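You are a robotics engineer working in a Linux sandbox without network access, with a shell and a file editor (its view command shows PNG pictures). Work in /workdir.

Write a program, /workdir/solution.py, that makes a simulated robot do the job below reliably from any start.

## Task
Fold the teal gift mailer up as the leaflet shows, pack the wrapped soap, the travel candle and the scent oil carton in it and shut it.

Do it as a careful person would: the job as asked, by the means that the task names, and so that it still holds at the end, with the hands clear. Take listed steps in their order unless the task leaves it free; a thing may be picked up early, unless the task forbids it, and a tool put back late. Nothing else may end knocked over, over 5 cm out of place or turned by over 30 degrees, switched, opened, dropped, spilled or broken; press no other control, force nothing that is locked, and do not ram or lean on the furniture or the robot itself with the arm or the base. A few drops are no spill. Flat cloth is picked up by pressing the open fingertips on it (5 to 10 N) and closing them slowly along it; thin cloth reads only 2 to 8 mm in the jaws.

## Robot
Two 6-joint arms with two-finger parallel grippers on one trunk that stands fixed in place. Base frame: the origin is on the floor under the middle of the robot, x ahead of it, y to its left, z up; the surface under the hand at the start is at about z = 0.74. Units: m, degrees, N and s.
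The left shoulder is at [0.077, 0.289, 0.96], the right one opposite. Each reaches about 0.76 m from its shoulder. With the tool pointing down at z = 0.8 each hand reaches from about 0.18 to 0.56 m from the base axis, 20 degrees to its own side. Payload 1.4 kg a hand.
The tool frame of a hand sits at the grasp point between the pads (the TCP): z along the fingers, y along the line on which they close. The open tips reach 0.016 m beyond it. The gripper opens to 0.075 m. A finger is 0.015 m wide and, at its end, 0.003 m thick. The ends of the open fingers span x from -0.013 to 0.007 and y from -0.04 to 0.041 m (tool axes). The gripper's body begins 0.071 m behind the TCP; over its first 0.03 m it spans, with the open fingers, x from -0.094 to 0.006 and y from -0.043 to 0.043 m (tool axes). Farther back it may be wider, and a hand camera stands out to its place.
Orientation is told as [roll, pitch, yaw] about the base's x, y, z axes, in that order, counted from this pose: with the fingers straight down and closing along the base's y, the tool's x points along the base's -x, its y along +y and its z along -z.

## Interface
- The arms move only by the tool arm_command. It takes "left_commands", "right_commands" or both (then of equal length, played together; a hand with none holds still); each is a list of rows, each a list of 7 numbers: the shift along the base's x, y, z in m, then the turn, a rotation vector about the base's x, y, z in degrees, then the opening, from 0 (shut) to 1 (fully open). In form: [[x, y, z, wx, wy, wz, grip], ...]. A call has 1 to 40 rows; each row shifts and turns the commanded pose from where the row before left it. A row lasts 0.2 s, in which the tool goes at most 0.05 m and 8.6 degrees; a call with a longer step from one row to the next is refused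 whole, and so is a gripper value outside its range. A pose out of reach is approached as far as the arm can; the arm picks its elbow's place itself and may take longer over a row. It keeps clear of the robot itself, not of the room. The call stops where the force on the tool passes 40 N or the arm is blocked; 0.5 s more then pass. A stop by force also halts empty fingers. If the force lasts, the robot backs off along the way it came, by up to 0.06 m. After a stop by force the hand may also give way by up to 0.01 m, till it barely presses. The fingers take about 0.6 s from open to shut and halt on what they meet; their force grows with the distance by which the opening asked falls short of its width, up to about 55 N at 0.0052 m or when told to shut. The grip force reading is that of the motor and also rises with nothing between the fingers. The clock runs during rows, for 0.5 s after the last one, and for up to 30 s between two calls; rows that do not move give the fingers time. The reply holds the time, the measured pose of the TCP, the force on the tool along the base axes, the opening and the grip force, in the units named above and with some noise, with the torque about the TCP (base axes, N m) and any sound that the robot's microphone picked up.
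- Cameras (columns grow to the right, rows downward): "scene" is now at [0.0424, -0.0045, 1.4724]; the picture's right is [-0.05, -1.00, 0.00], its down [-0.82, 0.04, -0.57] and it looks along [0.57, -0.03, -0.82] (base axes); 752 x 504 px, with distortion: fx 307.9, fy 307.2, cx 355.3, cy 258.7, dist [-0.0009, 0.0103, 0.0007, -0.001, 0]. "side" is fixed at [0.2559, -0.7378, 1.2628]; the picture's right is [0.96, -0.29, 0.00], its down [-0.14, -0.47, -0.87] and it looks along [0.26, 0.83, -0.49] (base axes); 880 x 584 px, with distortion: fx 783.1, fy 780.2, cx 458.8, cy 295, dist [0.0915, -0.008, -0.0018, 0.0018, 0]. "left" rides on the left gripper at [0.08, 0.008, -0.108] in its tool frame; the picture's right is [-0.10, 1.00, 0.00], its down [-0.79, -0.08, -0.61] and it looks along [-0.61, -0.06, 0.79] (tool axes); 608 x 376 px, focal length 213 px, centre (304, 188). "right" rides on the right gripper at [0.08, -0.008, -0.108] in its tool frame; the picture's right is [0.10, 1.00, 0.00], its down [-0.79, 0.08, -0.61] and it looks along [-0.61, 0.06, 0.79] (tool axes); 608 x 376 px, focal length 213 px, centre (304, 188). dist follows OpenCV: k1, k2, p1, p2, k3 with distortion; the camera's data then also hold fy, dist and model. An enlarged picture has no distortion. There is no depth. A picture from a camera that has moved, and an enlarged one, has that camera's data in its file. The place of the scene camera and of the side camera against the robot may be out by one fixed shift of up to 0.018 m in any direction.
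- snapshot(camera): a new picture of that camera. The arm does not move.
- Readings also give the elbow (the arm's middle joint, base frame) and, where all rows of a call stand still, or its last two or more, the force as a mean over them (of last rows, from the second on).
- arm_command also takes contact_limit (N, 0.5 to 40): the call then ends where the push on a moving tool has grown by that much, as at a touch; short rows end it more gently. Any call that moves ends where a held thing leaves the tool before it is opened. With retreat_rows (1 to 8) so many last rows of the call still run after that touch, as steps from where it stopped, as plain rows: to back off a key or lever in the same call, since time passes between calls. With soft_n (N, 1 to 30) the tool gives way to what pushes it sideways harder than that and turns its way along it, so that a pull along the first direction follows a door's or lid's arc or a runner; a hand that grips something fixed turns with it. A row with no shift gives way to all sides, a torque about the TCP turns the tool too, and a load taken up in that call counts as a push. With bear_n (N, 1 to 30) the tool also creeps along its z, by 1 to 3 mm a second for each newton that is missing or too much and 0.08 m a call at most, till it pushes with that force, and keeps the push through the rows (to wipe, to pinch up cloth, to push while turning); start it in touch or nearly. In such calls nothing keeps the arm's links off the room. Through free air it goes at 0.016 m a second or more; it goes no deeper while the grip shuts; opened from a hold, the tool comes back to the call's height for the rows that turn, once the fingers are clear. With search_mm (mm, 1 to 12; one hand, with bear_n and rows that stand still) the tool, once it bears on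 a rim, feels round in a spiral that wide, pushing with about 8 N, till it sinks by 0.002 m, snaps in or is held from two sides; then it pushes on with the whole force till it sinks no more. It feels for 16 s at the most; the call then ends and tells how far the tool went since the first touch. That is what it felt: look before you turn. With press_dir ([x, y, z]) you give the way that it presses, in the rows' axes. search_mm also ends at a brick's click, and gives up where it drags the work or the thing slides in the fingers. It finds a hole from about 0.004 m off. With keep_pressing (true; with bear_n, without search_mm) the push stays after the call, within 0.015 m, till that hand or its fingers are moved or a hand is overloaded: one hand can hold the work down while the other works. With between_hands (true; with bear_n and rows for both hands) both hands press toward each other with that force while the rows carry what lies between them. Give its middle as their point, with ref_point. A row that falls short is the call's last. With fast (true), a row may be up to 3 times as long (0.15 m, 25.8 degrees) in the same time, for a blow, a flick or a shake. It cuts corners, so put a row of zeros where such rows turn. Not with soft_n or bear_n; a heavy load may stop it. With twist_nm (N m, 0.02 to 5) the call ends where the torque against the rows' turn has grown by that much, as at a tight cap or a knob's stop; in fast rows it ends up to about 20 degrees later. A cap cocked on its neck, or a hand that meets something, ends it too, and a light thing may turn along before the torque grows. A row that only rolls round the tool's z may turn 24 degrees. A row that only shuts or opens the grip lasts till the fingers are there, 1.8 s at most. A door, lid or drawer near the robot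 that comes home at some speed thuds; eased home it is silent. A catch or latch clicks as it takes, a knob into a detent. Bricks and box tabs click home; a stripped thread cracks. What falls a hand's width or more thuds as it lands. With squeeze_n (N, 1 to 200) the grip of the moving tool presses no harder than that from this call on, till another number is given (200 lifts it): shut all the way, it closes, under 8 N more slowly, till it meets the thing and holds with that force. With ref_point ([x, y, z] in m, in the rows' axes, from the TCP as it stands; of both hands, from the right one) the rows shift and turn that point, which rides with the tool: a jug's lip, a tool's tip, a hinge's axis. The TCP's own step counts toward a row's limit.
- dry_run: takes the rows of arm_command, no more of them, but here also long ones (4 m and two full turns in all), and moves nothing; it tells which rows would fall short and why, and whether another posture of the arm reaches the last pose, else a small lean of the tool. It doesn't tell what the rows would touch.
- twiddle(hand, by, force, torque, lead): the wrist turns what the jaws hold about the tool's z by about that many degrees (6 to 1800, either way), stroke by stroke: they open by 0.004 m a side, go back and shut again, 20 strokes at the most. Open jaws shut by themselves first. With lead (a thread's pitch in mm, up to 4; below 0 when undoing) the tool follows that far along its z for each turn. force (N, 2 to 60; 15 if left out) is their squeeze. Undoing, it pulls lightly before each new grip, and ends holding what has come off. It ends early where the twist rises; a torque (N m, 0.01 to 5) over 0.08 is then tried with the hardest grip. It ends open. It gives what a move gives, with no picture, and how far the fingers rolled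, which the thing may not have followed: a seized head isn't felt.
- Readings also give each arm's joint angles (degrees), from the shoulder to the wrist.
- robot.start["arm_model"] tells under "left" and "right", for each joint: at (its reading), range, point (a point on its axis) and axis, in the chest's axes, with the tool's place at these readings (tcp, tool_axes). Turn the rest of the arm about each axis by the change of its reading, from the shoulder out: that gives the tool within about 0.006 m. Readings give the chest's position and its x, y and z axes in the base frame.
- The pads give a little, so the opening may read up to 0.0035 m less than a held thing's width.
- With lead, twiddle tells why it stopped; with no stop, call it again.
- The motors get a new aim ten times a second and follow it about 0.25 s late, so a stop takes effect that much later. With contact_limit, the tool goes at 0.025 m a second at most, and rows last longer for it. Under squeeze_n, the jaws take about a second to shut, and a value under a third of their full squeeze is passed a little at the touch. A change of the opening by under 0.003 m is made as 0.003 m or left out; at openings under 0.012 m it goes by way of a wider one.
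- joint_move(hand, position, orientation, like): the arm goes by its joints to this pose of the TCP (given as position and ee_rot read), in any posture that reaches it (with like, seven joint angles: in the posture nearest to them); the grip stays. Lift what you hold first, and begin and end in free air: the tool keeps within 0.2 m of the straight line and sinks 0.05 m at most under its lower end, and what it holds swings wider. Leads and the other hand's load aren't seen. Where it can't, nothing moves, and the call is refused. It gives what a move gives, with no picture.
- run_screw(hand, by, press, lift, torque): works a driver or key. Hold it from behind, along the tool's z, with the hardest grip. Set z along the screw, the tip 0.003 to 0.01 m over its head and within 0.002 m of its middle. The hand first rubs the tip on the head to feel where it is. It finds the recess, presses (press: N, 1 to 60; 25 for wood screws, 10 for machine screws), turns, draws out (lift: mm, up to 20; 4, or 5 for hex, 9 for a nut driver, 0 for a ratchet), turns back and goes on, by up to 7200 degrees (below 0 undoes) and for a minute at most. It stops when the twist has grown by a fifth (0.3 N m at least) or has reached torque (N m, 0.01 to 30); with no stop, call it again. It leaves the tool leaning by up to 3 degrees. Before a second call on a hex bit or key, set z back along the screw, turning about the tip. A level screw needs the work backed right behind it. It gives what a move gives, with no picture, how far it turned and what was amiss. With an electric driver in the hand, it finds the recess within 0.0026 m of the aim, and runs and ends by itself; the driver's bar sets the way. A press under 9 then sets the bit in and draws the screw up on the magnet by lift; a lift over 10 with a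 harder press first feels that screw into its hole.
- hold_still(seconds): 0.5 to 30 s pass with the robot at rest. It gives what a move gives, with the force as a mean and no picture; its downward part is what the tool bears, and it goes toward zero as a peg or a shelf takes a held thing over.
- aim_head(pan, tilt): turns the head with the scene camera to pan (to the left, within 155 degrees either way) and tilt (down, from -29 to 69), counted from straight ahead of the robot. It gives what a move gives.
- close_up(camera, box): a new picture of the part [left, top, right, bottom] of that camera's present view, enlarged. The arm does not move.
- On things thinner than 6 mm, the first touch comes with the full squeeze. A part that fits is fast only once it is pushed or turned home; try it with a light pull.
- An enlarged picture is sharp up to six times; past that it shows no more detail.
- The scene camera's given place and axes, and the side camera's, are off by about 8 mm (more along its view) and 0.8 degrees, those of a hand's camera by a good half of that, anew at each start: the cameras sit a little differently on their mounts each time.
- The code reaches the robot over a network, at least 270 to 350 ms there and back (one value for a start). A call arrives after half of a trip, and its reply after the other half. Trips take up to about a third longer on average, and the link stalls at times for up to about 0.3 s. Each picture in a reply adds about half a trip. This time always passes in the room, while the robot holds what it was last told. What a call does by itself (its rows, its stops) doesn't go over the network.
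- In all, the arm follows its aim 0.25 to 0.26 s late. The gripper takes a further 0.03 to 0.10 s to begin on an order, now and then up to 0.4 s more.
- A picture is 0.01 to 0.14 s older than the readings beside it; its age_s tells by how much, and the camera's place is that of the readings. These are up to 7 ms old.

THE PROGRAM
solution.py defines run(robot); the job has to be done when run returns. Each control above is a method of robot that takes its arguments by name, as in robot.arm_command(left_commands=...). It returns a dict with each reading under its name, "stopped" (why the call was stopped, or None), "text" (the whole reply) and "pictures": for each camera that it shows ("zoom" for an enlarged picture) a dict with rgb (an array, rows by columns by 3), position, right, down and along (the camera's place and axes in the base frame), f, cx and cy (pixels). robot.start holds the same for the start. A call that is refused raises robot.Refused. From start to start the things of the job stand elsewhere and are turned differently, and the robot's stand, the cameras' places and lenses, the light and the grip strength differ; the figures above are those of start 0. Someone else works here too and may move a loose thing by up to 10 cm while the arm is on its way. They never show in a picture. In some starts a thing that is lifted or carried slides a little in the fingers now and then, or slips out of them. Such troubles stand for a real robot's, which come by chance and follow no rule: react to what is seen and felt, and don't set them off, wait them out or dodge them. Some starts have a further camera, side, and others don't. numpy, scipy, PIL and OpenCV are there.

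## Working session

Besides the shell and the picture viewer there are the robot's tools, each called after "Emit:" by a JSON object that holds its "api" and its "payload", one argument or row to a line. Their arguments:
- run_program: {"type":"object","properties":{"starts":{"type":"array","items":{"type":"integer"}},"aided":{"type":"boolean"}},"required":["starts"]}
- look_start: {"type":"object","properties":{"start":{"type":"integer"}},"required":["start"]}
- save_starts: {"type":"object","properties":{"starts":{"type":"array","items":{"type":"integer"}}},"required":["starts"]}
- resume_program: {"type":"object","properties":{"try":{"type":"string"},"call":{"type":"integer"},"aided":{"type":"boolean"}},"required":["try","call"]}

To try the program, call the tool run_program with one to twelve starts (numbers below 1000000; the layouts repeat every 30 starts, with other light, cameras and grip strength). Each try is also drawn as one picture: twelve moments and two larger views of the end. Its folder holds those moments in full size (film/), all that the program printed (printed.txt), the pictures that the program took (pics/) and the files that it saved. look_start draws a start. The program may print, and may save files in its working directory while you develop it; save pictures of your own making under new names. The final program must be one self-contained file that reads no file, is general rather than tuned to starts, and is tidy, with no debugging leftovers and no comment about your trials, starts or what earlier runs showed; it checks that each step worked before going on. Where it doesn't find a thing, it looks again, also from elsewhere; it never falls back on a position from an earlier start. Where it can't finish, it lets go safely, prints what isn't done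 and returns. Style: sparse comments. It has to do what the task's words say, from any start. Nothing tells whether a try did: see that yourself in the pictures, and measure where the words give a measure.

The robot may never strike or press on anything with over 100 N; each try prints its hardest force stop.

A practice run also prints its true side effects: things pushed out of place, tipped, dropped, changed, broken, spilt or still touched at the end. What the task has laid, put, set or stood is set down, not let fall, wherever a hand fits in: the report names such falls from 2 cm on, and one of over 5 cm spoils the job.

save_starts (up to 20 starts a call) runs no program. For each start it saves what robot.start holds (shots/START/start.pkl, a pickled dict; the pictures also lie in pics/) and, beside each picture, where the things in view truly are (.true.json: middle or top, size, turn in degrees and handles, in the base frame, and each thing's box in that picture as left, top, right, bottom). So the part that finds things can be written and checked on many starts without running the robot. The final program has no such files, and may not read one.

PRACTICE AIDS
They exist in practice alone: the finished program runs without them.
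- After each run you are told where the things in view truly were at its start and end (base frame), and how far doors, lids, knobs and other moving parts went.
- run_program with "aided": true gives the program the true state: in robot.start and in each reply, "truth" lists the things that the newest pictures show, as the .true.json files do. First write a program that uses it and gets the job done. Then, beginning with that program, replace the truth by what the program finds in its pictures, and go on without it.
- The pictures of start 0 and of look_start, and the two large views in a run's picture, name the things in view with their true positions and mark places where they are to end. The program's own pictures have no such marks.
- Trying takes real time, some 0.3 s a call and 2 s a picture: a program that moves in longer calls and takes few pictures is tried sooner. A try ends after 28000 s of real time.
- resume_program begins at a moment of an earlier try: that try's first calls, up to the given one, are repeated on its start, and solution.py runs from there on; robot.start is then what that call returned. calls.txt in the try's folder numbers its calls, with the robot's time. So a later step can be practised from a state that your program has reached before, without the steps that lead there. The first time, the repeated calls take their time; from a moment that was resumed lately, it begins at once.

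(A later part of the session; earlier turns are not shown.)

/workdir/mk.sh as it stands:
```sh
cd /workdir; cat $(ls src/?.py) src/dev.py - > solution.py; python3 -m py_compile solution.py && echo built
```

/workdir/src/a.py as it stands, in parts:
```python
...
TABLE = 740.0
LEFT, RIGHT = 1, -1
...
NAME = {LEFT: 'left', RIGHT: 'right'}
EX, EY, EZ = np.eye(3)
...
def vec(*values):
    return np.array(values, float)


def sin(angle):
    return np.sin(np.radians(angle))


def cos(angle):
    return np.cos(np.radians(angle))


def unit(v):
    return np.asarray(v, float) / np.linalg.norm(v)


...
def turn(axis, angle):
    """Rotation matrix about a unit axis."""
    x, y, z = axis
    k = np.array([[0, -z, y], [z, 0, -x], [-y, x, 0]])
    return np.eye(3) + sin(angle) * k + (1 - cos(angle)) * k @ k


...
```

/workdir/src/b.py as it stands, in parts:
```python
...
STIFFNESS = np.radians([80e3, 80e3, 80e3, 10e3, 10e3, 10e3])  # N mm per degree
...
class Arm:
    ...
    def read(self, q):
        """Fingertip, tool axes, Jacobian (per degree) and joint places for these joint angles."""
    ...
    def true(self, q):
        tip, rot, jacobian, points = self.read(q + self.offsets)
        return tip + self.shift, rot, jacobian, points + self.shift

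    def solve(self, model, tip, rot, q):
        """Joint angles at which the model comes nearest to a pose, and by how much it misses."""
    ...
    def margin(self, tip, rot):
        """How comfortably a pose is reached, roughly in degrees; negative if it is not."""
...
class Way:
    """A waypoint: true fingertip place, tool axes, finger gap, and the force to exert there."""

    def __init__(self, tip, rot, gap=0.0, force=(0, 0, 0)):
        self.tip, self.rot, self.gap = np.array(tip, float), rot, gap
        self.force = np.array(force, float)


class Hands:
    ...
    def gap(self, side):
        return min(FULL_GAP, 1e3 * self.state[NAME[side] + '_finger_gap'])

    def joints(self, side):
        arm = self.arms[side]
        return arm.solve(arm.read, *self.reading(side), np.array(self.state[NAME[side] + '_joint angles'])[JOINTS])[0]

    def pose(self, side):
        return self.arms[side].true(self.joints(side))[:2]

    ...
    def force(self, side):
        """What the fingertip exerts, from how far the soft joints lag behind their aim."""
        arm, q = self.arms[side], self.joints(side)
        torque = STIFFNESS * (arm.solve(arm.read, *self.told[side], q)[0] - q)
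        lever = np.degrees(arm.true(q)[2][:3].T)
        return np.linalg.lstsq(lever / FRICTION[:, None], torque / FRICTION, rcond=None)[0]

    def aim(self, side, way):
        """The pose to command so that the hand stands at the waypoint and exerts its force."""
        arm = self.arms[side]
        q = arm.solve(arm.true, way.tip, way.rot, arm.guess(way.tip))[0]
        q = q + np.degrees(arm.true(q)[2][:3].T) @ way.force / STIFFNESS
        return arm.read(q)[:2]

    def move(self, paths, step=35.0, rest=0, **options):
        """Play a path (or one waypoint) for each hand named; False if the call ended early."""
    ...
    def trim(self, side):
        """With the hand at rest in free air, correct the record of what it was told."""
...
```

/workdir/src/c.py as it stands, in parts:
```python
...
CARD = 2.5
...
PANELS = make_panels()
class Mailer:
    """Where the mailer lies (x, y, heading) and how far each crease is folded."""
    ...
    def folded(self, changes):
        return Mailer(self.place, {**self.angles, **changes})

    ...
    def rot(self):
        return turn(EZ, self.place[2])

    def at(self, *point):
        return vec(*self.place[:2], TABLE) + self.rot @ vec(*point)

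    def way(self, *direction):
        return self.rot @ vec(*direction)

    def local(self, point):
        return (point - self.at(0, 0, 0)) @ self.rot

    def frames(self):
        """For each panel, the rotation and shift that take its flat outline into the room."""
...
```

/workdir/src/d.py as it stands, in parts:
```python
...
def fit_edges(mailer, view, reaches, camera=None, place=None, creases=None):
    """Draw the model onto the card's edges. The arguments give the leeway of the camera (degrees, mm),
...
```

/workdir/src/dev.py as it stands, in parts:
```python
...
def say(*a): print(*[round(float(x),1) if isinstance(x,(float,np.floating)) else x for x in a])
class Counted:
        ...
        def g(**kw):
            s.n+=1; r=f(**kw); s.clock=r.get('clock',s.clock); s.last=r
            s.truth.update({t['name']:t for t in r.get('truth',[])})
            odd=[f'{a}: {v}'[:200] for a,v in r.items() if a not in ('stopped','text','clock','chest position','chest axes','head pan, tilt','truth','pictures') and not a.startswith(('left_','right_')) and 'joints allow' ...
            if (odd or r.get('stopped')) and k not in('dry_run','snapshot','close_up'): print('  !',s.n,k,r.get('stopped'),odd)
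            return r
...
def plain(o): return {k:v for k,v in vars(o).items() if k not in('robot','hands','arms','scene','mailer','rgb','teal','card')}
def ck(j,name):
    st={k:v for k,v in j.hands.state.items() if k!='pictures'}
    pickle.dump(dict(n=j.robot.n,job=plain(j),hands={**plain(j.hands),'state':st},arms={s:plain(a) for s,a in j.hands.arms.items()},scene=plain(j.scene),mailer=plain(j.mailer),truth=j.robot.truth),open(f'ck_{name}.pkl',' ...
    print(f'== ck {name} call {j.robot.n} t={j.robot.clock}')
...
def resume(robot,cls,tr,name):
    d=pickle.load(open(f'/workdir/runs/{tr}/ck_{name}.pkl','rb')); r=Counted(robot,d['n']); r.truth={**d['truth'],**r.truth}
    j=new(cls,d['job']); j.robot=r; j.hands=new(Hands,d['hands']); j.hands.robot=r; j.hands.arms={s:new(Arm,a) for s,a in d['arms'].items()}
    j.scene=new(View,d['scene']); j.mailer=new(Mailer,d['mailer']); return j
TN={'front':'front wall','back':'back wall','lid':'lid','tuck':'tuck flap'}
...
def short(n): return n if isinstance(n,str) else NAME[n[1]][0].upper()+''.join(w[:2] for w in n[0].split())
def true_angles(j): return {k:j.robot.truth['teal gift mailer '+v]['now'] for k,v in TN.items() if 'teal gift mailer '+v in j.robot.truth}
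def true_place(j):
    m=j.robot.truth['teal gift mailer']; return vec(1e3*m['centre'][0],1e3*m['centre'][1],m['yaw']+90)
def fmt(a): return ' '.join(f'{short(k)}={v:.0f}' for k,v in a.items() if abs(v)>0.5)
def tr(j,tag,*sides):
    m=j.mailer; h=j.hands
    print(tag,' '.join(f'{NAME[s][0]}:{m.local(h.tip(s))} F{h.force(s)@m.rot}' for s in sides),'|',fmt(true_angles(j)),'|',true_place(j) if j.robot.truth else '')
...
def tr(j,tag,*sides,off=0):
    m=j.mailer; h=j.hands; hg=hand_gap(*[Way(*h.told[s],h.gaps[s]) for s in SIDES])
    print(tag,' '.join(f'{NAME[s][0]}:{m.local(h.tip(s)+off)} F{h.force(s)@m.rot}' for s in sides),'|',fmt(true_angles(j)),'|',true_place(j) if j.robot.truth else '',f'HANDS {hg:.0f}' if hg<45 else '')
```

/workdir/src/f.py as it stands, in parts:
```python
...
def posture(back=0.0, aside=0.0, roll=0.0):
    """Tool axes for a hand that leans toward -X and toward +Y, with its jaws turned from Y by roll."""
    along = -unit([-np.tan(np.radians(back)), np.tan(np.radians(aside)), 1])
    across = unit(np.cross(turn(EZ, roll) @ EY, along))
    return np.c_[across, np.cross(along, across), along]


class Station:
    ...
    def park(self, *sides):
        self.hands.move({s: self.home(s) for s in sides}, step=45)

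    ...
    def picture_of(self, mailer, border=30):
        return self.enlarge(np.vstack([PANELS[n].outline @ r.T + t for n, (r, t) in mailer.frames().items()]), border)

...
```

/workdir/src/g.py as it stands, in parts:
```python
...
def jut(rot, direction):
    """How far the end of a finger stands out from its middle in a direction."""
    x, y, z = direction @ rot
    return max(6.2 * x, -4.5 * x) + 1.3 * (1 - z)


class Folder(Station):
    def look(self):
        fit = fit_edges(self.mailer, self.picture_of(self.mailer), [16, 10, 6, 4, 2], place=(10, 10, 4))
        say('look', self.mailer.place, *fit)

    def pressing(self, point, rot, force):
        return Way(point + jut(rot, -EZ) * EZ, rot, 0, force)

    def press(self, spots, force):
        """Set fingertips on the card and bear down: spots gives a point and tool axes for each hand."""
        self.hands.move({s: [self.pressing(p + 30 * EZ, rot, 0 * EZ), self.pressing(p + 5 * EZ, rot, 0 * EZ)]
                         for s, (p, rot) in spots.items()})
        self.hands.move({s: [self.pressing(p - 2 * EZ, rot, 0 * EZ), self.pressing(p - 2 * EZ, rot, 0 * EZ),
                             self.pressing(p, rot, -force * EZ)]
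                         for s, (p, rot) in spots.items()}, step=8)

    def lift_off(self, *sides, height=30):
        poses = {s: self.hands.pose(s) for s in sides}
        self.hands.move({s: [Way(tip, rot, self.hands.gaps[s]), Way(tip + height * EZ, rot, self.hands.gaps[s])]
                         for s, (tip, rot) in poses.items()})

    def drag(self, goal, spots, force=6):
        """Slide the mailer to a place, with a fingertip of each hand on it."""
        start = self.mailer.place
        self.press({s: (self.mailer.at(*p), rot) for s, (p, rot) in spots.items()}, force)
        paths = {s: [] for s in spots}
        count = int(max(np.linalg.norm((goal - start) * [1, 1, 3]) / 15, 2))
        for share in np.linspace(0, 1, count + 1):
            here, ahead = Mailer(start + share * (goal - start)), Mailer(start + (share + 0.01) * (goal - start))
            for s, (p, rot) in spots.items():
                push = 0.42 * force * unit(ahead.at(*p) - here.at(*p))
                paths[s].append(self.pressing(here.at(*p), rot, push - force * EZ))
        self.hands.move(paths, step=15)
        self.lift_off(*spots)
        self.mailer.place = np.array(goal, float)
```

```bash
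cd /workdir; head -42 runs/025_start0/printed.txt | cut -c1-130
```

```text
hold r:[ 18.  -52.6   0.2] F[  0.2   0.9 -23.9] |  | [398. 167.   6.] 
--- front (-108.7, 60) 180 lean 15 -20 -20 gap 0 F 3 margin 7
land l:[-3.9 -0.   1.1] F[  5.3  -2.3 -14.6] |  | [398. 167.   6.] 
push l:[-2.4  1.7  1. ] F[  7.4  -1.8 -13.6] |  | [398. 167.   6.] 
unload l:[0.5 0.9 2.4] F[ 5.2 -1.2 -6.8] |  | [399. 167.   6.] 
a5 l:[17.1 -6.1 14. ] F[0.9 0.2 0.1] |  | [399. 167.   6.] 
a10 l:[22.5 -7.3 21.9] F[ 1.4 -0.2 -2.1] |  | [399. 167.   6.] 
off l:[-4.6 -5.1 60.1] F[-0.5  0.1  1.5] |  | [399. 167.   6.] 
--- front (-108.7, 60) 180 lean 15 -15 -35 gap 30 F 4 margin 8
land l:[-4.1  0.   0.7] F[ 3.4 -0.7 -7.2] |  | [399. 167.   6.] 
push l:[1.1 1.3 1.3] F[ 5.5 -0.8 -6.4] |  | [399. 167.   6.] 
unload l:[1.8 1.4 1.7] F[ 3.7 -0.4 -0.2] |  | [399. 167.   6.] 
a5 l:[22.4 -8.2 18.5] F[ 3.  -0.5 -3.6] |  | [399. 167.   6.] 
a10 l:[ 27.4 -10.3  25.5] F[ 0.6  0.2 -0.3] |  | [399. 167.   6.] 
off l:[-0.6 -9.3 64.6] F[ 0.8 -0.3 -1.6] |  | [399. 167.   6.] 
--- front (-108.7, 60) 180 lean 5 -15 -45 gap 0 F 4 margin 9
land l:[-3.9  1.3  0.7] F[ 2.1 -1.1 -7.9] |  | [399. 167.   6.] 
push l:[0.2 2.5 0.7] F[ 4.5 -0.7 -5. ] |  | [399. 167.   6.] 
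unload l:[0.6 2.5 0.9] F[ 3.5 -0.4  0.4] |  | [399. 167.   6.] 
a5 l:[20.8 -5.9 12.1] F[-0.3  0.8  5.4] | front=1 | [399. 167.   6.] 
a10 l:[33.1 -9.3 23.7] F[-0.1  0.2  0.7] | front=1 | [399. 167.   6.] 
a20 l:[33.3 -8.5 32.1] F[ 0.3 -0.1 -0.4] | front=1 | [399. 167.   6.] 
a35 l:[34.6 -5.2 41.7] F[-0.1 -0.1  0.2] | front=1 | [399. 167.   6.] 
off l:[ 7.9 -4.3 80.5] F[-0.3 -0.   1. ] | front=1 | [399. 167.   6.] 
--- Lfrea (-80, 140.2) 90 lean 25 15 20 gap 30 F 2.5 margin -3
land l:[-1.3  2.9  0.6] F[ 0.5 -0.9 -1.8] | front=1 | [399. 167.   6.] 
  ! 69 arm_command None ["left hand out of reach, approached as far as the arm can: row 3 (row 3: the arm would meet the robot's b
--- Lfrea (-80, 140.2) 90 lean 10 15 20 gap 0 F 2.5 margin -5
  ! 70 arm_command None ["left hand out of reach, approached as far as the arm can: row 1 (row 1: the arm would meet the robot's b
  ! 71 arm_command None ["left hand out of reach, approached as far as the arm can: row 2 (row 2: the arm would meet the robot's b
land l:[  4.2 -10.8   6.7] F[0. 0. 0.] | front=1 | [398. 166.   6.] 
  ! 72 arm_command None ["left hand out of reach, approached as far as the arm can: row 1 (row 1: the arm would meet the robot's b
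--- Lfrea (-80, 140.2) 90 lean 45 15 20 gap 30 F 2.5 margin -2
land l:[-2.7  0.5  1.3] F[-0.8  4.5  2.6] |  | [398. 166.   6.] 
push l:[-2.9 -1.4  1.2] F[ 0.9 -3.7 -4.3] |  | [398. 166.   6.] 
  ! 76 arm_command None ["left hand out of reach, approached as far as the arm can: row 1 (row 1: the arm would meet the robot's b
unload l:[-2.9 -1.4  1.2] F[0. 0. 0.] |  | [398. 166.   6.] 
  ! 77 arm_command None ["left hand out of reach, approached as far as the arm can: row 1 (row 1: the arm would meet the robot's b
a5 l:[-2.9 -1.4  1.2] F[0. 0. 0.] |  | [398. 166.   6.] 
  ! 78 arm_command None ["left hand out of reach, approached as far as the arm can: row 2 (row 2: the arm would meet the robot's b
a10 l:[-3.1 -2.2  1.7] F[0. 0. 0.] |  | [398. 166.   6.] 
  ! 79 arm_command None ["left hand out of reach, approached as far as the arm can: row 1 (row 1: the arm would meet the robot's b
```

```bash
cd /workdir; python3 - <<'E'
s=open('src/b.py').read()
s=s.replace('''    """A waypoint: true fingertip place, tool axes, finger gap, and the force to exert there."""

    def __init__(self, tip, rot, gap=0.0, force=(0, 0, 0)):
        self.tip, self.rot, self.gap = np.array(tip, float), rot, gap
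        self.force = np.array(force, float)
''','''    """A waypoint: true fingertip place, tool axes, finger gap, and the load to exert there."""

    def __init__(self, tip, rot, gap=0.0, force=(0, 0, 0), moment=(0, 0, 0)):
        self.tip, self.rot, self.gap = np.array(tip, float), rot, gap
        self.force, self.moment = np.array(force, float), np.array(moment, float)
''')
s=s.replace('''        q = q + np.degrees(arm.true(q)[2][:3].T) @ way.force / STIFFNESS
        return arm.read(q)[:2]''','''        jacobian = arm.true(q)[2]
        return arm.read(q + (np.degrees(jacobian[:3].T) @ way.force + jacobian[3:].T @ way.moment) / STIFFNESS)[:2]''')
open('src/b.py','w').write(s)
E
cat > /tmp/pinch.py <<'E'
def wrench(h,s):
    arm,q=h.arms[s],h.joints(s); tq=STIFFNESS*(arm.solve(arm.read,*h.told[s],q)[0]-q); J=arm.true(q)[2]
    return np.linalg.solve(np.c_[np.degrees(J[:3].T),J[3:].T],tq)
def pinch_try(j,s,name,P,nang,span,Nin,Nout,sq,top,base_roll=0,tilt=0):
    h=j.hands; m=j.mailer
    n=m.way(cos(nang),sin(nang),0); t=np.cross(EZ,n); ax=np.cross(n,EZ)
    up=unit(EZ+np.tan(np.radians(tilt))*t); x=unit(np.cross(n,-up))
    if x@(m.rot@turn(EZ,base_roll)@-EX)<0: x=-x
    R0=np.c_[x,np.cross(-up,x),-up]
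    pivot=m.at(*P,CARD)-span*n+jut(R0,-EZ)*EZ
    def W(a,z,gap,Ni=0,No=0,cmd=None):
        T=turn(ax,a); d=T@n*(gap/2+1); mom=np.cross(-d,-Ni*EZ)+np.cross(d,-No*EZ)
        return Way(pivot+d+z*EZ,T@R0,gap if cmd is None else cmd,-(Ni+No)*EZ,mom)
    def T(tag):
        tip,R=h.pose(s); g=h.gap(s); y=R[:,1]*np.sign(R[:,1]@n); w=wrench(h,s)
        E=m.at(*P,0); f=lambda p:f'({(p-E)@n:.1f},{p[2]-TABLE-jut(R,-EZ):.1f})'
        print(tag,'in',f(tip-y*(g/2+1)),'out',f(tip+y*g/2),f'gap {g:.1f} grip',h.state[NAME[s]+'_finger_force'],f'Fn {w[:3]@n:.1f} Fz {w[2]:.1f} M {w[3:]@ax:.0f}',' '.join(f'{short(k)}={v}' for k,v in true_angles(j).items() if abs(v)>0.25))
    g0=span+4; a0=-np.degrees(CARD/g0)
    print('---',short(name),P,span,Nin,Nout,sq,'margins',[round(h.arms[s].margin(W(a,0,g0).tip,W(a,0,g0).rot)) for a in (0,top)])
    h.move({s:[W(a0,30,g0),W(a0,5,g0)]},rest=2); T('above')
    h.move({s:[W(a0,-2,g0),W(a0,-2,g0),W(a0,0,g0,Nin,Nout)]},step=6,rest=1); T('press')
    h.move({s:W(a0,0,span-1,Nin,Nout,0)},squeeze_n=sq,rest=6); T('pinch')
    for a in [0,3,6,10,15,20,30,40,50]:
        if a>top: break
        h.move({s:W(a,0,span-1,Nin+3,-min(3,a/4),0)},step=5); T(f'a{a}')
        if a>=6 and true_angles(j).get(name,0)<1: break
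    h.move({s:W(a,0,span-1,Nin,0,span+10)},rest=2); T('open')
    h.move({s:[W(a,0,span+10),W(a,30,span+10)]}); T('off')
    return true_angles(j).get(name,0)>4
E
cat /tmp/pinch.py - <<'E' | sh mk.sh
def run(robot):
    j=resume(robot,Folder,'019_start0','held'); h=j.hands; m=j.mailer
    j.lift_off(RIGHT); j.park(RIGHT); j.look()
    for v in ((62,16,3,6,30),(62,20,5,10,30)):
        if pinch_try(j,LEFT,'front',(-108.7,50),180,*v,base_roll=-90): break
E
```

```text
built
```

Emit:
{"api": "resume_program", "payload": {
  "try": "019_start0",
  "call": 40,
  "aided": true
}}

```text
start 0: the program ran to its end; ended at 136 s after 24 calls; force stops 0; side effects: none; picture: runs/026_start0/film.png
truly, at the start (base frame, m): teal gift mailer middle [0.413, 0.13, 0.741], turned -81.0 degrees; wrapped soap middle [0.474, -0.154, 0.759], turned 101.0 degrees; teal gift mailer inside top [0.417, 0.131, 0.743], turned -81.0 degrees; travel candle middle [0.385, -0.163, 0.761], turned 98.0 degrees; scent oil carton middle [0.302, -0.182, 0.761], turned 93.0 degrees; teal gift mailer front wall middle [0.332, 0.117, 0.741], turned to 0.0 degrees (shut 90.0, open 0.0); teal gift mailer left front ear middle [0.316, 0.23, 0.741], turned to -0.0 degrees (shut 90.0, open 0.0); teal gift mailer right front ear middle [0.351, 0.005, 0.741], turned to -0.0 degrees (shut 90.0, open 0.0); teal gift mailer left outer wall middle [0.394, 0.249, 0.741], turned to -0.0 degrees (shut 90.0, open 0.0); teal gift mailer right outer wall middle [0.431, 0.01, 0.741], turned to -0.0 degrees (shut 90.0, open 0.0); teal gift mailer left wall top middle [0.389, 0.28, 0.741], turned to 0.0 degrees (shut 90.0, open 0.0); gift goods board middle [0.385, -0.167, 0.744], turned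 98.0 degrees; teal gift mailer back wall middle [0.493, 0.143, 0.741], turned to -0.0 degrees (shut 90.0, open 0.0); teal gift mailer right wall top middle [0.436, -0.02, 0.741], turned to 0.0 degrees (shut 90.0, open 0.0); teal gift mailer left inner wall middle [0.385, 0.31, 0.741], turned to 0.0 degrees (shut 90.0, open 0.0); teal gift mailer left back ear middle [0.474, 0.254, 0.741], turned to 0.0 degrees (shut 90.0, open 0.0)
truly, at the end (base frame, m): teal gift mailer middle [0.394, 0.167, 0.742], turned -84.0 degrees; wrapped soap middle [0.474, -0.154, 0.759], turned 101.0 degrees; teal gift mailer inside top [0.398, 0.167, 0.743], turned -84.0 degrees; travel candle middle [0.385, -0.163, 0.761], turned 98.0 degrees; scent oil carton middle [0.302, -0.182, 0.761], turned 93.0 degrees; teal gift mailer front wall middle [0.313, 0.158, 0.744], turned to 5.0 degrees (shut 90.0, open 0.0); teal gift mailer left front ear middle [0.301, 0.271, 0.744], turned to 0.0 degrees (shut 90.0, open 0.0); teal gift mailer left outer wall middle [0.38, 0.287, 0.742], turned to 0.2 degrees (shut 90.0, open 0.0); teal gift mailer left wall top middle [0.377, 0.318, 0.742], turned to 0.1 degrees (shut 90.0, open 0.0); teal gift mailer left inner wall middle [0.373, 0.348, 0.742], turned to -0.0 degrees (shut 90.0, open 0.0); teal gift mailer back wall middle [0.475, 0.176, 0.742], turned to -0.0 degrees (shut 90.0, open 0.0); teal gift mailer left back ear middle [0.461, 0.289, 0.742], turned to 0.0 degrees (shut 90.0, open 0.0); teal gift mailer right front ear middle [0.327, 0.045, 0.744], turned to 0.0 degrees (shut 90.0, open 0.0); teal gift mailer right outer wall middle [0.407, 0.047, 0.742], turned to 0.1 degrees (shut 90.0, open 0.0); teal gift mailer right wall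 top middle [0.411, 0.016, 0.742], turned to -0.1 degrees (shut 90.0, open 0.0); teal gift mailer right back ear middle [0.486, 0.063, 0.742], turned to 0.0 degrees (shut 90.0, open 0.0)
truly, parts that move: teal gift mailer front wall turns from 90 (shut) to 0 (open) degrees: 0 at the start, 0 to 19.2 on the way, 5 at the end; teal gift mailer left front ear turns from 90 (shut) to 0 (open) degrees: -0 at the start, -0 to -0 on the way, 0 at the end; teal gift mailer right front ear turns from 90 (shut) to 0 (open) degrees: -0 at the start, -0 to -0 on the way, 0 at the end; teal gift mailer left outer wall turns from 90 (shut) to 0 (open) degrees: -0 at the start, -0 to 0.3 on the way, 0.2 at the end; teal gift mailer right outer wall turns from 90 (shut) to 0 (open) degrees: -0 at the start, -0 to 0.2 on the way, 0.1 at the end; teal gift mailer left wall top turns from 90 (shut) to 0 (open) degrees: 0 at the start, 0 to 0.1 on the way, 0.1 at the end; teal gift mailer back wall turns from 90 (shut) to 0 (open) degrees: -0 at the start, -0 to -0 on the way, -0 at the end; teal gift mailer right wall top turns from 90 (shut) to 0 (open) degrees: 0 at the start, -0.1 to 0 on the way, -0.1 at the end
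look [408.3 189.3   6.6] 1.0 325
--- front (-108.7, 50) 62 16 3 6 margins [41, 29]
above in (-61.7,8.9) out (5.1,6.1) gap 65.8 grip 0.1 Fn -2.5 Fz -1.9 M 580 
press in (-59.9,-0.0) out (6.9,-2.1) gap 65.8 grip 0.1 Fn -0.1 Fz -16.7 M 448 
pinch in (-59.2,0.1) out (2.6,-1.8) gap 60.8 grip 3.4 Fn -1.5 Fz -17.4 M 807 
a0 in (-57.1,-0.0) out (1.6,0.2) gap 57.7 grip 5.9 Fn -2.9 Fz -17.2 M 1337 front=1.9 Lou=0.3
a3 in (-57.3,-0.1) out (1.3,3.2) gap 57.7 grip 5.5 Fn -2.1 Fz -15.9 M 1101 front=5.1 Lou=0.3
a6 in (-57.8,0.4) out (0.6,7.0) gap 57.7 grip 5.4 Fn 1.1 Fz -15.3 M 248 front=8.6 Lou=0.3
a10 in (-55.7,0.8) out (-11.1,8.3) gap 44.2 grip 0.1 Fn 0.3 Fz -13.8 M 599 Lou=0.3
open in (-57.0,0.8) out (14.2,16.0) gap 71.8 grip 0.1 Fn -2.7 Fz -16.8 M 960 
off in (-58.7,31.2) out (13.4,44.4) gap 72.3 grip 0.1 Fn -3.5 Fz 0.8 M 846 
--- front (-108.7, 50) 62 20 5 10 margins [41, 29]
above in (-62.9,9.0) out (3.4,6.1) gap 65.3 grip 0.0 Fn -0.4 Fz -1.4 M 93 
press in (-59.7,-0.9) out (6.6,-2.8) gap 65.3 grip 0.1 Fn 0.7 Fz -21.9 M 407 
pinch in (-59.6,-0.6) out (3.0,-2.4) gap 61.6 grip 12.0 Fn -0.3 Fz -22.4 M 585 
a0 in (-59.0,-0.6) out (3.5,-0.1) gap 61.6 grip 11.4 Fn -1.3 Fz -20.6 M 1075 front=2.5
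a3 in (-60.0,-0.5) out (2.5,3.3) gap 61.6 grip 10.5 Fn 0.3 Fz -19.7 M 644 front=6.0
a6 in (-59.7,-0.5) out (2.3,6.6) gap 61.4 grip 9.4 Fn 0.6 Fz -19.0 M 552 front=9.5
a10 in (-60.4,-0.0) out (0.7,10.8) gap 61.1 grip 9.6 Fn -2.4 Fz -18.9 M 1388 front=13.6
a15 in (-60.7,0.0) out (-1.0,16.0) gap 60.8 grip 6.4 Fn -1.5 Fz -18.4 M 1129 front=19.2
a20 in (-58.0,0.4) out (-20.6,13.0) gap 38.5 grip 0.1 Fn 0.6 Fz -16.6 M 593 front=5.0
a30 in (-52.9,0.5) out (-52.0,0.9) gap 0.0 grip 0.1 Fn 2.5 Fz -13.2 M -39 front=5.0
open in (-55.1,-0.1) out (-1.9,47.6) gap 70.5 grip 0.0 Fn -6.5 Fz -20.0 M 1636 front=5.0
off in (-60.2,32.1) out (-4.7,79.2) gap 71.8 grip 0.1 Fn -0.2 Fz 0.3 M -44 front=5.0
```

```bash
cd /workdir
python3 - <<'E'
s=open('src/g.py').read()
i=s.index('class Folder'); 
s=s[:i]+'''class Folder(Station):
    def look(self):
        dev_look(self)

    def easiest(self, side, postures, points):
        """The first posture that reaches all these points with ease, or else the best one."""
        arm, best = self.hands.arms[side], (-np.inf, None)
        for angles in postures:
            rot = self.mailer.rot @ posture(*angles)
            margin = min(arm.margin(self.mailer.at(*point), rot) for point in points)
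            best = max(best, (margin, rot), key=lambda pair: pair[0])
            if margin > 8:
                break
        say('   posture', side, angles, best[0])
        return best[1]

    def pressing(self, point, rot, force):
        return Way(point + jut(rot, -EZ) * EZ, rot, 0, force)

    def travel(self, side, way, height=90):
        """Go to a waypoint by way of a safe height."""
        tip, rot = self.hands.pose(side)
        level = max(TABLE + height, min(tip[2], way.tip[2]))
        self.hands.move({side: [Way((*tip[:2], max(level, tip[2])), rot, self.hands.gaps[side]),
                                Way((*way.tip[:2], max(level, way.tip[2])), way.rot, way.gap), way]}, rest=2)
        self.hands.trim(side)

    def press(self, spots, force):
        """Set fingertips on the card and bear down: spots gives a point and tool axes for each hand."""
        for side, (point, rot) in spots.items():
            self.travel(side, self.pressing(point + 8 * EZ, rot, 0 * EZ))
        self.hands.move({s: [self.pressing(p - 2 * EZ, rot, 0 * EZ), self.pressing(p - 2 * EZ, rot, 0 * EZ),
                             self.pressing(p, rot, -force * EZ)]
                         for s, (p, rot) in spots.items()}, step=8)

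    def hold(self, side, point, postures, force=24):
        self.press({side: (self.mailer.at(*point, CARD), self.easiest(side, postures, [(*point, CARD)]))}, force)

    def lift_off(self, *sides, height=30):
        poses = {s: self.hands.pose(s) for s in sides}
        self.hands.move({s: [Way(tip, rot, self.hands.gaps[s]), Way(tip + height * EZ, rot, self.hands.gaps[s])]
                         for s, (tip, rot) in poses.items()})

    def drag(self, goal, spots, force=6):
        """Slide the mailer to a place, with a fingertip of each hand on it."""
        start = self.mailer.place
        self.press({s: (self.mailer.at(*p), rot) for s, (p, rot) in spots.items()}, force)
        paths = {s: [] for s in spots}
        count = int(max(np.linalg.norm((goal - start) * [1, 1, 3]) / 15, 2))
        for share in np.linspace(0, 1, count + 1):
            here, ahead = Mailer(start + share * (goal - start)), Mailer(start + (share + 0.01) * (goal - start))
            for s, (p, rot) in spots.items():
                push = 0.42 * force * unit(ahead.at(*p) - here.at(*p))
                paths[s].append(self.pressing(here.at(*p), rot, push - force * EZ))
        self.hands.move(paths, step=15)
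        self.lift_off(*spots)
        self.mailer.place = np.array(goal, float)

    def pry(self, side, name, edge, span, roll, top):
        """Bend a flat flap up with one hand: one finger bears on the card behind the crease, the
        other takes the flap by its cut edge, and the hand rocks over the first."""
        hands, panel = self.hands, PANELS[name]
        out, axis, rot = self.mailer.rot @ panel.outward, self.mailer.rot @ panel.axis, self.mailer.rot @ posture(roll=roll)
        pivot = self.mailer.at(*edge, CARD) - span * out

        def rocked(angle, lift, gap, inner=0.0, outer=0.0, asked=None):
            half = turn(axis, angle) @ out * (gap / 2 + 1)
            return Way(pivot + half + lift * EZ, turn(axis, angle) @ rot, gap if asked is None else asked,
                       -(inner + outer) * EZ, (inner - outer) * np.cross(half, EZ))

        wide = span + 5
        self.travel(side, rocked(-2.3, 6, wide))
        hands.move({side: [rocked(-2.3, -2, wide)] * 2 + [rocked(-2.3, 0, wide, 22, 5)]}, step=6)
        hands.move({side: rocked(-2.3, 0, span - 1, 22, 5, 0)}, squeeze_n=12, rest=7)
        tr(self, 'pinched', side)
        hands.move({side: [rocked(a, 0, span - 1, 25, -min(3, a / 4), 0) for a in np.linspace(0, top, 8)]})
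        tr(self, 'rocked', side)
        hands.move({side: [rocked(top, 0, span - 1, 12, 0, span + 12)] * 2 + [
            rocked(top / 2, 0, span + 12, 4), rocked(top / 2, 50, span + 12)]}, squeeze_n=200)

    def behind(self, mailer, name, point, rot, push=0.0, draw=0.0, clear=0.0):
        """A fingertip on the outside of a panel, pushing it in and toward its crease."""
        (axes, shift), outward = mailer.frames()[name], PANELS[name].outward
        normal = axes[:, 2]
        return Way(axes @ vec(*point, 0) + shift - (jut(rot, normal) + clear) * normal, rot, 0,
                   push * normal - draw * axes @ outward)


def moment(name, angle, rest):
    """Roughly what it takes, in N mm, to bend a crease from its rest to an angle."""
    kind = name if isinstance(name, str) else name[0]
    limit = {'front': 200, 'back': 200, 'lid': 170, 'tuck': 160, 'front ear': 50, 'back ear': 50}.get(kind, 110)
    return limit * np.clip((angle - rest) / max(12, 0.7 * rest), 0, 1)
'''
open('src/g.py','w').write(s)
s=open('src/dev.py').read()
s+='''
def dev_look(j):
    view=j.picture_of(j.mailer,45); ta=true_angles(j); seen={t['name'] for t in j.robot.last.get('truth',[])}
    pickle.dump(dict(view={k:v for k,v in plain(view).items()},rgb=view.rgb.astype('uint8'),place=j.mailer.place.copy(),prior=dict(j.mailer.angles),true=ta,fresh=[k for k in ta if 'teal gift mailer '+TN[k] in seen],true_place=true_place(j)),open(f'look_{j.robot.n:03d}.pkl','wb'))
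    j.mailer.angles.update(ta)
    fit=fit_edges(j.mailer,view,[16,10,6,4,2],place=(10,10,4))
    say('look',j.robot.n,j.mailer.place,*fit,'|',fmt(ta),'|',j.mailer.place-true_place(j))
'''
open('src/dev.py','w').write(s)
E
cat > src/h.py <<'E'


class Builder(Folder):
    def sweep_front(self, peak):
        m, rest = self.mailer, self.mailer.angles['front']
        self.hold(RIGHT, (25, -45), [(5, -40, 90), (15, -45, 90), (25, -50, 90)])
        self.look()
        rot = self.easiest(LEFT, [(b, 15, -90) for b in (30, 25, 20, 15)], [(-112, 55, 3)])
        lean = np.degrees(np.arctan2(rot[:, 2] @ m.way(1, 0, 0), -rot[2, 2]))

        def at(angle, clear=0.0):
            radius = np.interp(angle, (15, 45, 100, 140), (47, 42, 41, 39))
            clear += (54.6 - radius) * np.tan(np.radians(np.clip(100 - lean - angle, 0, 60)))
            push = (moment('front', angle, rest) + 27 * max(0, angle - 134)) / radius
            draw = push * np.interp(angle, (30, 70, 110, 135), (0.7, 0.2, 0.1, 0.4))
            return self.behind(m.folded({'front': angle}), 'front', (-54.1 - radius, 55), rot, push, draw, clear)

        start = at(rest)
        start.tip = start.tip - m.way(8, 0, 0)
        start.tip[2] = max(start.tip[2], TABLE + jut(rot, -EZ) + 2)
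        self.travel(LEFT, start)
        tr(self, 'start', LEFT, RIGHT)
        for a in np.r_[np.arange(rest + 5, 130, 12), 134, 140, peak]:
            self.hands.move({LEFT: at(a)}, step=8)
            tr(self, f'a{a:.0f}', LEFT)
        self.hands.move({LEFT: [at(a) for a in (140, 130, 115, 100)] + [at(88, 12)]}, step=15)
        self.lift_off(LEFT, height=50)
        tr(self, 'off', LEFT, RIGHT)
E
sh mk.sh <<'E'
def run(robot):
    j=resume(robot,Builder,'019_start0','held'); h=j.hands; m=j.mailer
    j.lift_off(RIGHT); j.park(RIGHT); j.look()
    for i in range(3):
        j.pry(LEFT,'front',(-108.7,50),60,-90,32+8*i); j.park(LEFT); j.look()
        if m.angles['front']>20: break
    ck(j,'pried')
    j.sweep_front(148); j.park(LEFT); j.lift_off(RIGHT); j.park(RIGHT); j.look()
    ck(j,'front')
E
```

```text
built
```

Emit:
{"api": "resume_program", "payload": {
  "try": "019_start0",
  "call": 40,
  "aided": true
}}

```text
start 0: the program ran to its end; ended at 180 s after 39 calls; force stops 0; side effects: none; picture: runs/027_start0/film.png
truly, at the start (base frame, m): teal gift mailer middle [0.413, 0.13, 0.741], turned -81.0 degrees; wrapped soap middle [0.474, -0.154, 0.759], turned 101.0 degrees; teal gift mailer inside top [0.417, 0.131, 0.743], turned -81.0 degrees; travel candle middle [0.385, -0.163, 0.761], turned 98.0 degrees; scent oil carton middle [0.302, -0.182, 0.761], turned 93.0 degrees; teal gift mailer front wall middle [0.332, 0.117, 0.741], turned to 0.0 degrees (shut 90.0, open 0.0); teal gift mailer left front ear middle [0.316, 0.23, 0.741], turned to -0.0 degrees (shut 90.0, open 0.0); teal gift mailer right front ear middle [0.351, 0.005, 0.741], turned to -0.0 degrees (shut 90.0, open 0.0); teal gift mailer left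 outer wall middle [0.394, 0.249, 0.741], turned to -0.0 degrees (shut 90.0, open 0.0); teal gift mailer right outer wall middle [0.431, 0.01, 0.741], turned to -0.0 degrees (shut 90.0, open 0.0); teal gift mailer left wall top middle [0.389, 0.28, 0.741], turned to 0.0 degrees (shut 90.0, open 0.0); gift goods board middle [0.385, -0.167, 0.744], turned 98.0 degrees; teal gift mailer back wall middle [0.493, 0.143, 0.741], turned to -0.0 degrees (shut 90.0, open 0.0); teal gift mailer right wall top middle [0.436, -0.02, 0.741], turned to 0.0 degrees (shut 90.0, open 0.0); teal gift mailer left inner wall middle [0.385, 0.31, 0.741], turned to 0.0 degrees (shut 90.0, open 0.0); teal gift mailer left back ear middle [0.474, 0.254, 0.741], turned to 0.0 degrees (shut 90.0, open 0.0)
truly, at the end (base frame, m): teal gift mailer middle [0.406, 0.171, 0.741], turned -88.0 degrees; wrapped soap middle [0.474, -0.154, 0.759], turned 101.0 degrees; teal gift mailer inside top [0.41, 0.171, 0.743], turned -88.0 degrees; travel candle middle [0.385, -0.163, 0.761], turned 98.0 degrees; scent oil carton middle [0.302, -0.182, 0.761], turned 93.0 degrees; teal gift mailer left front ear middle [0.333, 0.282, 0.762], turned to 0.0 degrees (shut 90.0, open 0.0); teal gift mailer left inner wall middle [0.401, 0.353, 0.742], turned to -0.0 degrees (shut 90.0, open 0.0); teal gift mailer left wall top middle [0.402, 0.323, 0.742], turned to 0.1 degrees (shut 90.0, open 0.0); teal gift mailer left outer wall middle [0.403, 0.292, 0.742], turned to 0.0 degrees (shut 90.0, open 0.0); teal gift mailer front wall middle [0.335, 0.169, 0.763], turned to 51.8 degrees (shut 90.0, open 0.0); teal gift mailer left back ear middle [0.483, 0.287, 0.742], turned to 0.1 degrees (shut 90.0, open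 0.0); gift goods board middle [0.385, -0.167, 0.744], turned 98.0 degrees; teal gift mailer left lid wing middle [0.565, 0.278, 0.742], turned to 0.0 degrees (shut 90.0, open 0.0); teal gift mailer back wall middle [0.488, 0.173, 0.742], turned to 0.0 degrees (shut 90.0, open 0.0); teal gift mailer right front ear middle [0.339, 0.055, 0.762], turned to 0.0 degrees (shut 90.0, open 0.0)
truly, parts that move: teal gift mailer front wall turns from 90 (shut) to 0 (open) degrees: 0 at the start, 0 to 98.1 on the way, 51.8 at the end; teal gift mailer left front ear turns from 90 (shut) to 0 (open) degrees: -0 at the start, -0 to -0 on the way, 0 at the end; teal gift mailer right front ear turns from 90 (shut) to 0 (open) degrees: -0 at the start, -0 to -0 on the way, 0 at the end; teal gift mailer left outer wall turns from 90 (shut) to 0 (open) degrees: -0 at the start, -0 to 0.1 on the way, 0 at the end; teal gift mailer right outer wall turns from 90 (shut) to 0 (open) degrees: -0 at the start, -0 to 0.1 on the way, 0.1 at the end; teal gift mailer left wall top turns from 90 (shut) to 0 (open) degrees: 0 at the start, 0 to 0.1 on the way, 0.1 at the end; teal gift mailer back wall turns from 90 (shut) to 0 (open) degrees: -0 at the start, -0 to 0.1 on the way, 0 at the end; teal gift mailer right wall top turns from 90 (shut) to 0 (open) degrees: 0 at the start, -0.1 to 0 on the way, -0.1 at the end
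look 43 [408.3 189.3   6.6] 1.0 324 |  | [ 9.3 20.3  0.6]
pinched l:[-83.4  47.5  -2.1] F[ -2.3   0.  -24.7] |  | [398. 168.   6.] 
rocked l:[-70.1  47.4  10.4] F[ -2.3  -0.3 -18.2] | front=10 | [399. 168.   6.] 
look 50 [408.6 189.    6.6] 1.0 325 | front=10 | [ 9.6 21.   0.6]
pinched l:[-82.8  48.5  -2. ] F[ -2.4  -0.1 -25. ] | front=11 | [399. 168.   6.] 
rocked l:[-73.6  50.1  16.8] F[ -1.6  -0.4 -18.9] | front=52 | [400. 168.   6.] 
look 57 [409.  188.9   6.5] 0.9 306 | front=22 | [ 9.  20.9  0.5]
== ck pried call 57 t=132.2
   posture -1 (5, -40, 90) 45.6
look 60 [408.9 188.7   6.5] 0.7 242 | front=22 | [ 8.9 20.7  0.5]
   posture 1 (15, 15, -90) 12.8
start l:[-112.5   55.6    2.5] F[-1.5  0.3  3.5] r:[ 18.9 -51.    0.1] F[ -0.2   0.2 -23.2] | front=22 | [400. 168.   6.] 
a27 l:[-104.3   54.1    4.1] F[1.8 0.1 0.2] | front=21 | [400. 168.   6.] 
a39 l:[-96.5  55.3  17. ] F[ 5.4 -0.6 -0.4] | front=35 | [400. 168.   6.] 
a51 l:[-87.1  55.9  26.8] F[ 3.8 -0.2  2.7] | front=49 | [400. 168.   5.] 
a63 l:[-77.6  57.9  34.1] F[ 3.1 -0.5  3.7] | front=58 | [402. 169.   4.] 
a75 l:[-62.9  57.6  41.5] F[ 3.3 -0.9  1.7] | front=75 | [403. 170.   4.] 
a87 l:[-52.5  57.3  43.3] F[ 2.6 -0.5  1.7] | front=86 | [403. 170.   4.] 
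a99 l:[-47.7  57.   42.2] F[ 3.6 -0.4 -0.4] | front=92 | [403. 170.   4.] 
a111 l:[-44.   56.9  38.9] F[ 4.5 -0.2 -2.5] | front=98 | [403. 170.   4.] 
a123 l:[-46.2  58.   30.3] F[ 3.7  0.1 -2.2] | front=96 | [403. 170.   4.] 
a134 l:[-49.4  59.9  21.4] F[ 3.1  0.3 -1.6] | front=92 | [403. 170.   4.] 
a140 l:[-50.4  61.8  14.3] F[ 2.6  0.2 -2.2] | front=93 | [403. 170.   4.] 
a148 l:[-62.2  67.8   1.4] F[ 1.4  0.5 -1.7] | front=88 | [403. 170.   4.] 
off l:[-54.9  54.9  93.8] F[-0.9  0.3  2.4] r:[ 21.2 -50.4   0.4] F[ -0.4   0.  -22.9] | front=52 | [406. 171.   2.] 
look 79 [415.7 191.6   2.4] 0.9 301 | front=52 | [ 9.7 20.6  0.4]
== ck front call 79 t=179.3
```

```bash
cd /workdir; python3 - <<'E'
s=open('src/g.py').read()
s=s.replace('''

def moment(name''','''
    def sweep(self, side, path, angles, most=3.0):
        """Follow path(angle, extra push) through the angles, pushing as hard as the crease turns out to need."""
        extra = 0.0
        for start, end in zip(angles, angles[1:]):
            if not self.hands.move({side: [path(a, extra) for a in np.linspace(start, end, 4)[1:]]}, step=12):
                return False
            planned = path(end, 0.0).force
            normal = unit(path(end, 1.0).force - planned)
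            extra += 0.7 * (np.clip((self.hands.force(side) - planned) @ normal, -most / 3, most) - extra)
            tr(self, f'  a{end:.0f} extra {extra:.1f} lag {self.mailer.local(path(end, 0).tip) - self.mailer.local(self.hands.tip(side))}', side)
        return True


def moment(name''')
open('src/g.py','w').write(s)
E
cat > src/h.py <<'E'


class Builder(Folder):
    def sweep_front(self, peak):
        m, rest = self.mailer, self.mailer.angles['front']
        self.hold(RIGHT, (32, -5), [(0, -35, 0), (0, -45, 0), (10, -50, 0)], 27)
        self.look()
        rot = self.easiest(LEFT, [(b, 20, -90) for b in (30, 25, 20, 15)], [(-112, 42, 3)])
        lean = np.degrees(np.arctan2(rot[:, 2] @ m.way(1, 0, 0), -rot[2, 2]))

        def at(angle, extra=0.0, clear=0.0):
            radius = np.interp(angle, (15, 45, 100, 140), (47, 43, 42, 40))
            clear += (54.6 - radius) * np.tan(np.radians(np.clip(100 - lean - angle, 0, 60)))
            push = (moment('front', angle, rest) + 27 * max(0, angle - 134)) / radius
            draw = push * np.interp(angle, (30, 70), (0.7, 0))
            return self.behind(m.folded({'front': angle}), 'front', (-54.1 - radius, 42), rot, push + extra, draw, clear)

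        start = at(rest, clear=6)
        start.tip[2] = max(start.tip[2], TABLE + jut(rot, -EZ) + 2)
        self.travel(LEFT, Way(start.tip - m.way(6, 0, 0), rot))
        tr(self, 'start', LEFT, RIGHT)
        self.sweep(LEFT, at, [*np.linspace(rest, 130, int((130 - rest) / 20) + 2), (130 + peak) / 2, peak])
        self.hands.move({LEFT: [at(a) for a in (140, 130, 115, 100)] + [at(88, 0, 12)]}, step=15)
        self.lift_off(LEFT, height=50)
        tr(self, 'off', LEFT, RIGHT)
E
sh mk.sh <<'E'
def run(robot):
    j=resume(robot,Builder,'027_start0','pried'); h=j.hands; m=j.mailer
    j.sweep_front(148); j.park(LEFT); j.lift_off(RIGHT); j.park(RIGHT); j.look()
    ck(j,'front')
E
```

```text
built
```

Emit:
{"api": "resume_program", "payload": {
  "try": "027_start0",
  "call": 57,
  "aided": true
}}

```text
start 0: the program ran to its end; ended at 177 s after 18 calls; force stops 0; side effects: none; picture: runs/028_start0/film.png
truly, at the start (base frame, m): teal gift mailer middle [0.413, 0.13, 0.741], turned -81.0 degrees; wrapped soap middle [0.474, -0.154, 0.759], turned 101.0 degrees; teal gift mailer inside top [0.417, 0.131, 0.743], turned -81.0 degrees; travel candle middle [0.385, -0.163, 0.761], turned 98.0 degrees; scent oil carton middle [0.302, -0.182, 0.761], turned 93.0 degrees; teal gift mailer front wall middle [0.332, 0.117, 0.741], turned to 0.0 degrees (shut 90.0, open 0.0); teal gift mailer left front ear middle [0.316, 0.23, 0.741], turned to -0.0 degrees (shut 90.0, open 0.0); teal gift mailer right front ear middle [0.351, 0.005, 0.741], turned to -0.0 degrees (shut 90.0, open 0.0); teal gift mailer left outer wall middle [0.394, 0.249, 0.741], turned to -0.0 degrees (shut 90.0, open 0.0); teal gift mailer right outer wall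 middle [0.431, 0.01, 0.741], turned to -0.0 degrees (shut 90.0, open 0.0); teal gift mailer left wall top middle [0.389, 0.28, 0.741], turned to 0.0 degrees (shut 90.0, open 0.0); gift goods board middle [0.385, -0.167, 0.744], turned 98.0 degrees; teal gift mailer back wall middle [0.493, 0.143, 0.741], turned to -0.0 degrees (shut 90.0, open 0.0); teal gift mailer right wall top middle [0.436, -0.02, 0.741], turned to 0.0 degrees (shut 90.0, open 0.0); teal gift mailer left inner wall middle [0.385, 0.31, 0.741], turned to 0.0 degrees (shut 90.0, open 0.0); teal gift mailer left back ear middle [0.474, 0.254, 0.741], turned to 0.0 degrees (shut 90.0, open 0.0)
truly, at the end (base frame, m): teal gift mailer middle [0.399, 0.165, 0.741], turned -84.0 degrees; wrapped soap middle [0.474, -0.154, 0.759], turned 101.0 degrees; teal gift mailer inside top [0.403, 0.166, 0.743], turned -84.0 degrees; travel candle middle [0.385, -0.163, 0.761], turned 98.0 degrees; scent oil carton middle [0.302, -0.182, 0.761], turned 93.0 degrees; teal gift mailer left front ear middle [0.319, 0.272, 0.763], turned to 0.0 degrees (shut 90.0, open 0.0); teal gift mailer left inner wall middle [0.382, 0.347, 0.742], turned to -0.0 degrees (shut 90.0, open 0.0); teal gift mailer left wall top middle [0.385, 0.316, 0.742], turned to 0.1 degrees (shut 90.0, open 0.0); teal gift mailer left outer wall middle [0.388, 0.286, 0.742], turned to 0.1 degrees (shut 90.0, open 0.0); teal gift mailer left back ear middle [0.468, 0.286, 0.742], turned to 0.1 degrees (shut 90.0, open 0.0); teal gift mailer front wall middle [0.33, 0.159, 0.764], turned to 54.7 degrees (shut 90.0, open 0.0); gift goods board middle [0.385, -0.167, 0.744], turned 98.0 degrees; teal gift mailer left lid wing middle [0.551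, 0.282, 0.742], turned to 0.0 degrees (shut 90.0, open 0.0); teal gift mailer back wall middle [0.48, 0.173, 0.741], turned to -0.0 degrees (shut 90.0, open 0.0); teal gift mailer right front ear middle [0.341, 0.046, 0.763], turned to 0.0 degrees (shut 90.0, open 0.0)
truly, parts that move: teal gift mailer front wall turns from 90 (shut) to 0 (open) degrees: 0 at the start, 0 to 98.5 on the way, 54.7 at the end; teal gift mailer left front ear turns from 90 (shut) to 0 (open) degrees: -0 at the start, -0 to -0 on the way, 0 at the end; teal gift mailer right front ear turns from 90 (shut) to 0 (open) degrees: -0 at the start, -0 to -0 on the way, 0 at the end; teal gift mailer left outer wall turns from 90 (shut) to 0 (open) degrees: -0 at the start, -0 to 0.1 on the way, 0.1 at the end; teal gift mailer right outer wall turns from 90 (shut) to 0 (open) degrees: -0 at the start, -0 to 0.1 on the way, 0.1 at the end; teal gift mailer left wall top turns from 90 (shut) to 0 (open) degrees: 0 at the start, 0 to 0.1 on the way, 0.1 at the end; teal gift mailer back wall turns from 90 (shut) to 0 (open) degrees: -0 at the start, -0 to 0.1 on the way, -0 at the end; teal gift mailer right wall top turns from 90 (shut) to 0 (open) degrees: 0 at the start, -0.1 to 0 on the way, -0 at the end
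   posture -1 (0, -45, 0) 18.0
look 60 [408.3 186.7   6.6] 0.8 270 | front=22 | [ 9.3 20.7  0.6]
   posture 1 (15, 20, -90) 11.9
start l:[-112.3   42.2    3.2] F[-1.6  0.9  4.1] r:[ 24.9 -11.9 -10.6] F[ -0.3   0.  -25.3] | front=22 | [399. 166.   6.] 
  a40 extra 0.5 lag [ 0.3 -0.5  0.7] l:[-97.6  42.5  17. ] F[4.2 0.  3.4] | front=34 | [399. 166.   6.] 
  a58 extra 0.7 lag [-0.2 -0.9  1.1] l:[-84.6  42.9  31.3] F[3.6 0.2 4.6] | front=54 | [399. 166.   6.] 
  a76 extra -0.5 lag [-9.7 -0.3 -2.1] l:[-59.2  42.3  43.4] F[2.4 0.1 4.7] | front=83 | [399. 166.   6.] 
  a94 extra -0.8 lag [ 0.  -0.2  0.5] l:[-53.4  42.2  42.9] F[3.6 0.  0.6] | front=91 | [399. 166.   6.] 
  a112 extra -1.0 lag [ 8.2 -0.7  4.1] l:[-49.2  42.7  36.5] F[3.7 0.3 0.2] | front=98 | [399. 166.   6.] 
  a130 extra -1.0 lag [21.6 -3.3  9. ] l:[-51.9  45.3  25.2] F[ 4.5  0.5 -0.8] | front=95 | [399. 166.   6.] 
  a139 extra -1.0 lag [25.8 -4.8 11.8] l:[-51.6  46.8  18.1] F[ 6.1  0.5 -2.1] | front=96 | [399. 166.   6.] 
  a148 extra -1.0 lag [30.3 -8.  16.3] l:[-52.2  50.    8.8] F[ 6.8  0.9 -3.7] | front=98 | [399. 166.   6.] 
off l:[-56.8  41.4  95.3] F[-1.4  0.8  3.4] r:[ 25.7 -11.8  -9.6] F[ -0.4  -0.  -25.5] | front=55 | [400. 166.   5.] 
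look 75 [408.7 186.    6.2] 0.9 297 | front=55 | [ 9.7 21.   0.2]
== ck front call 75 t=176.1
```

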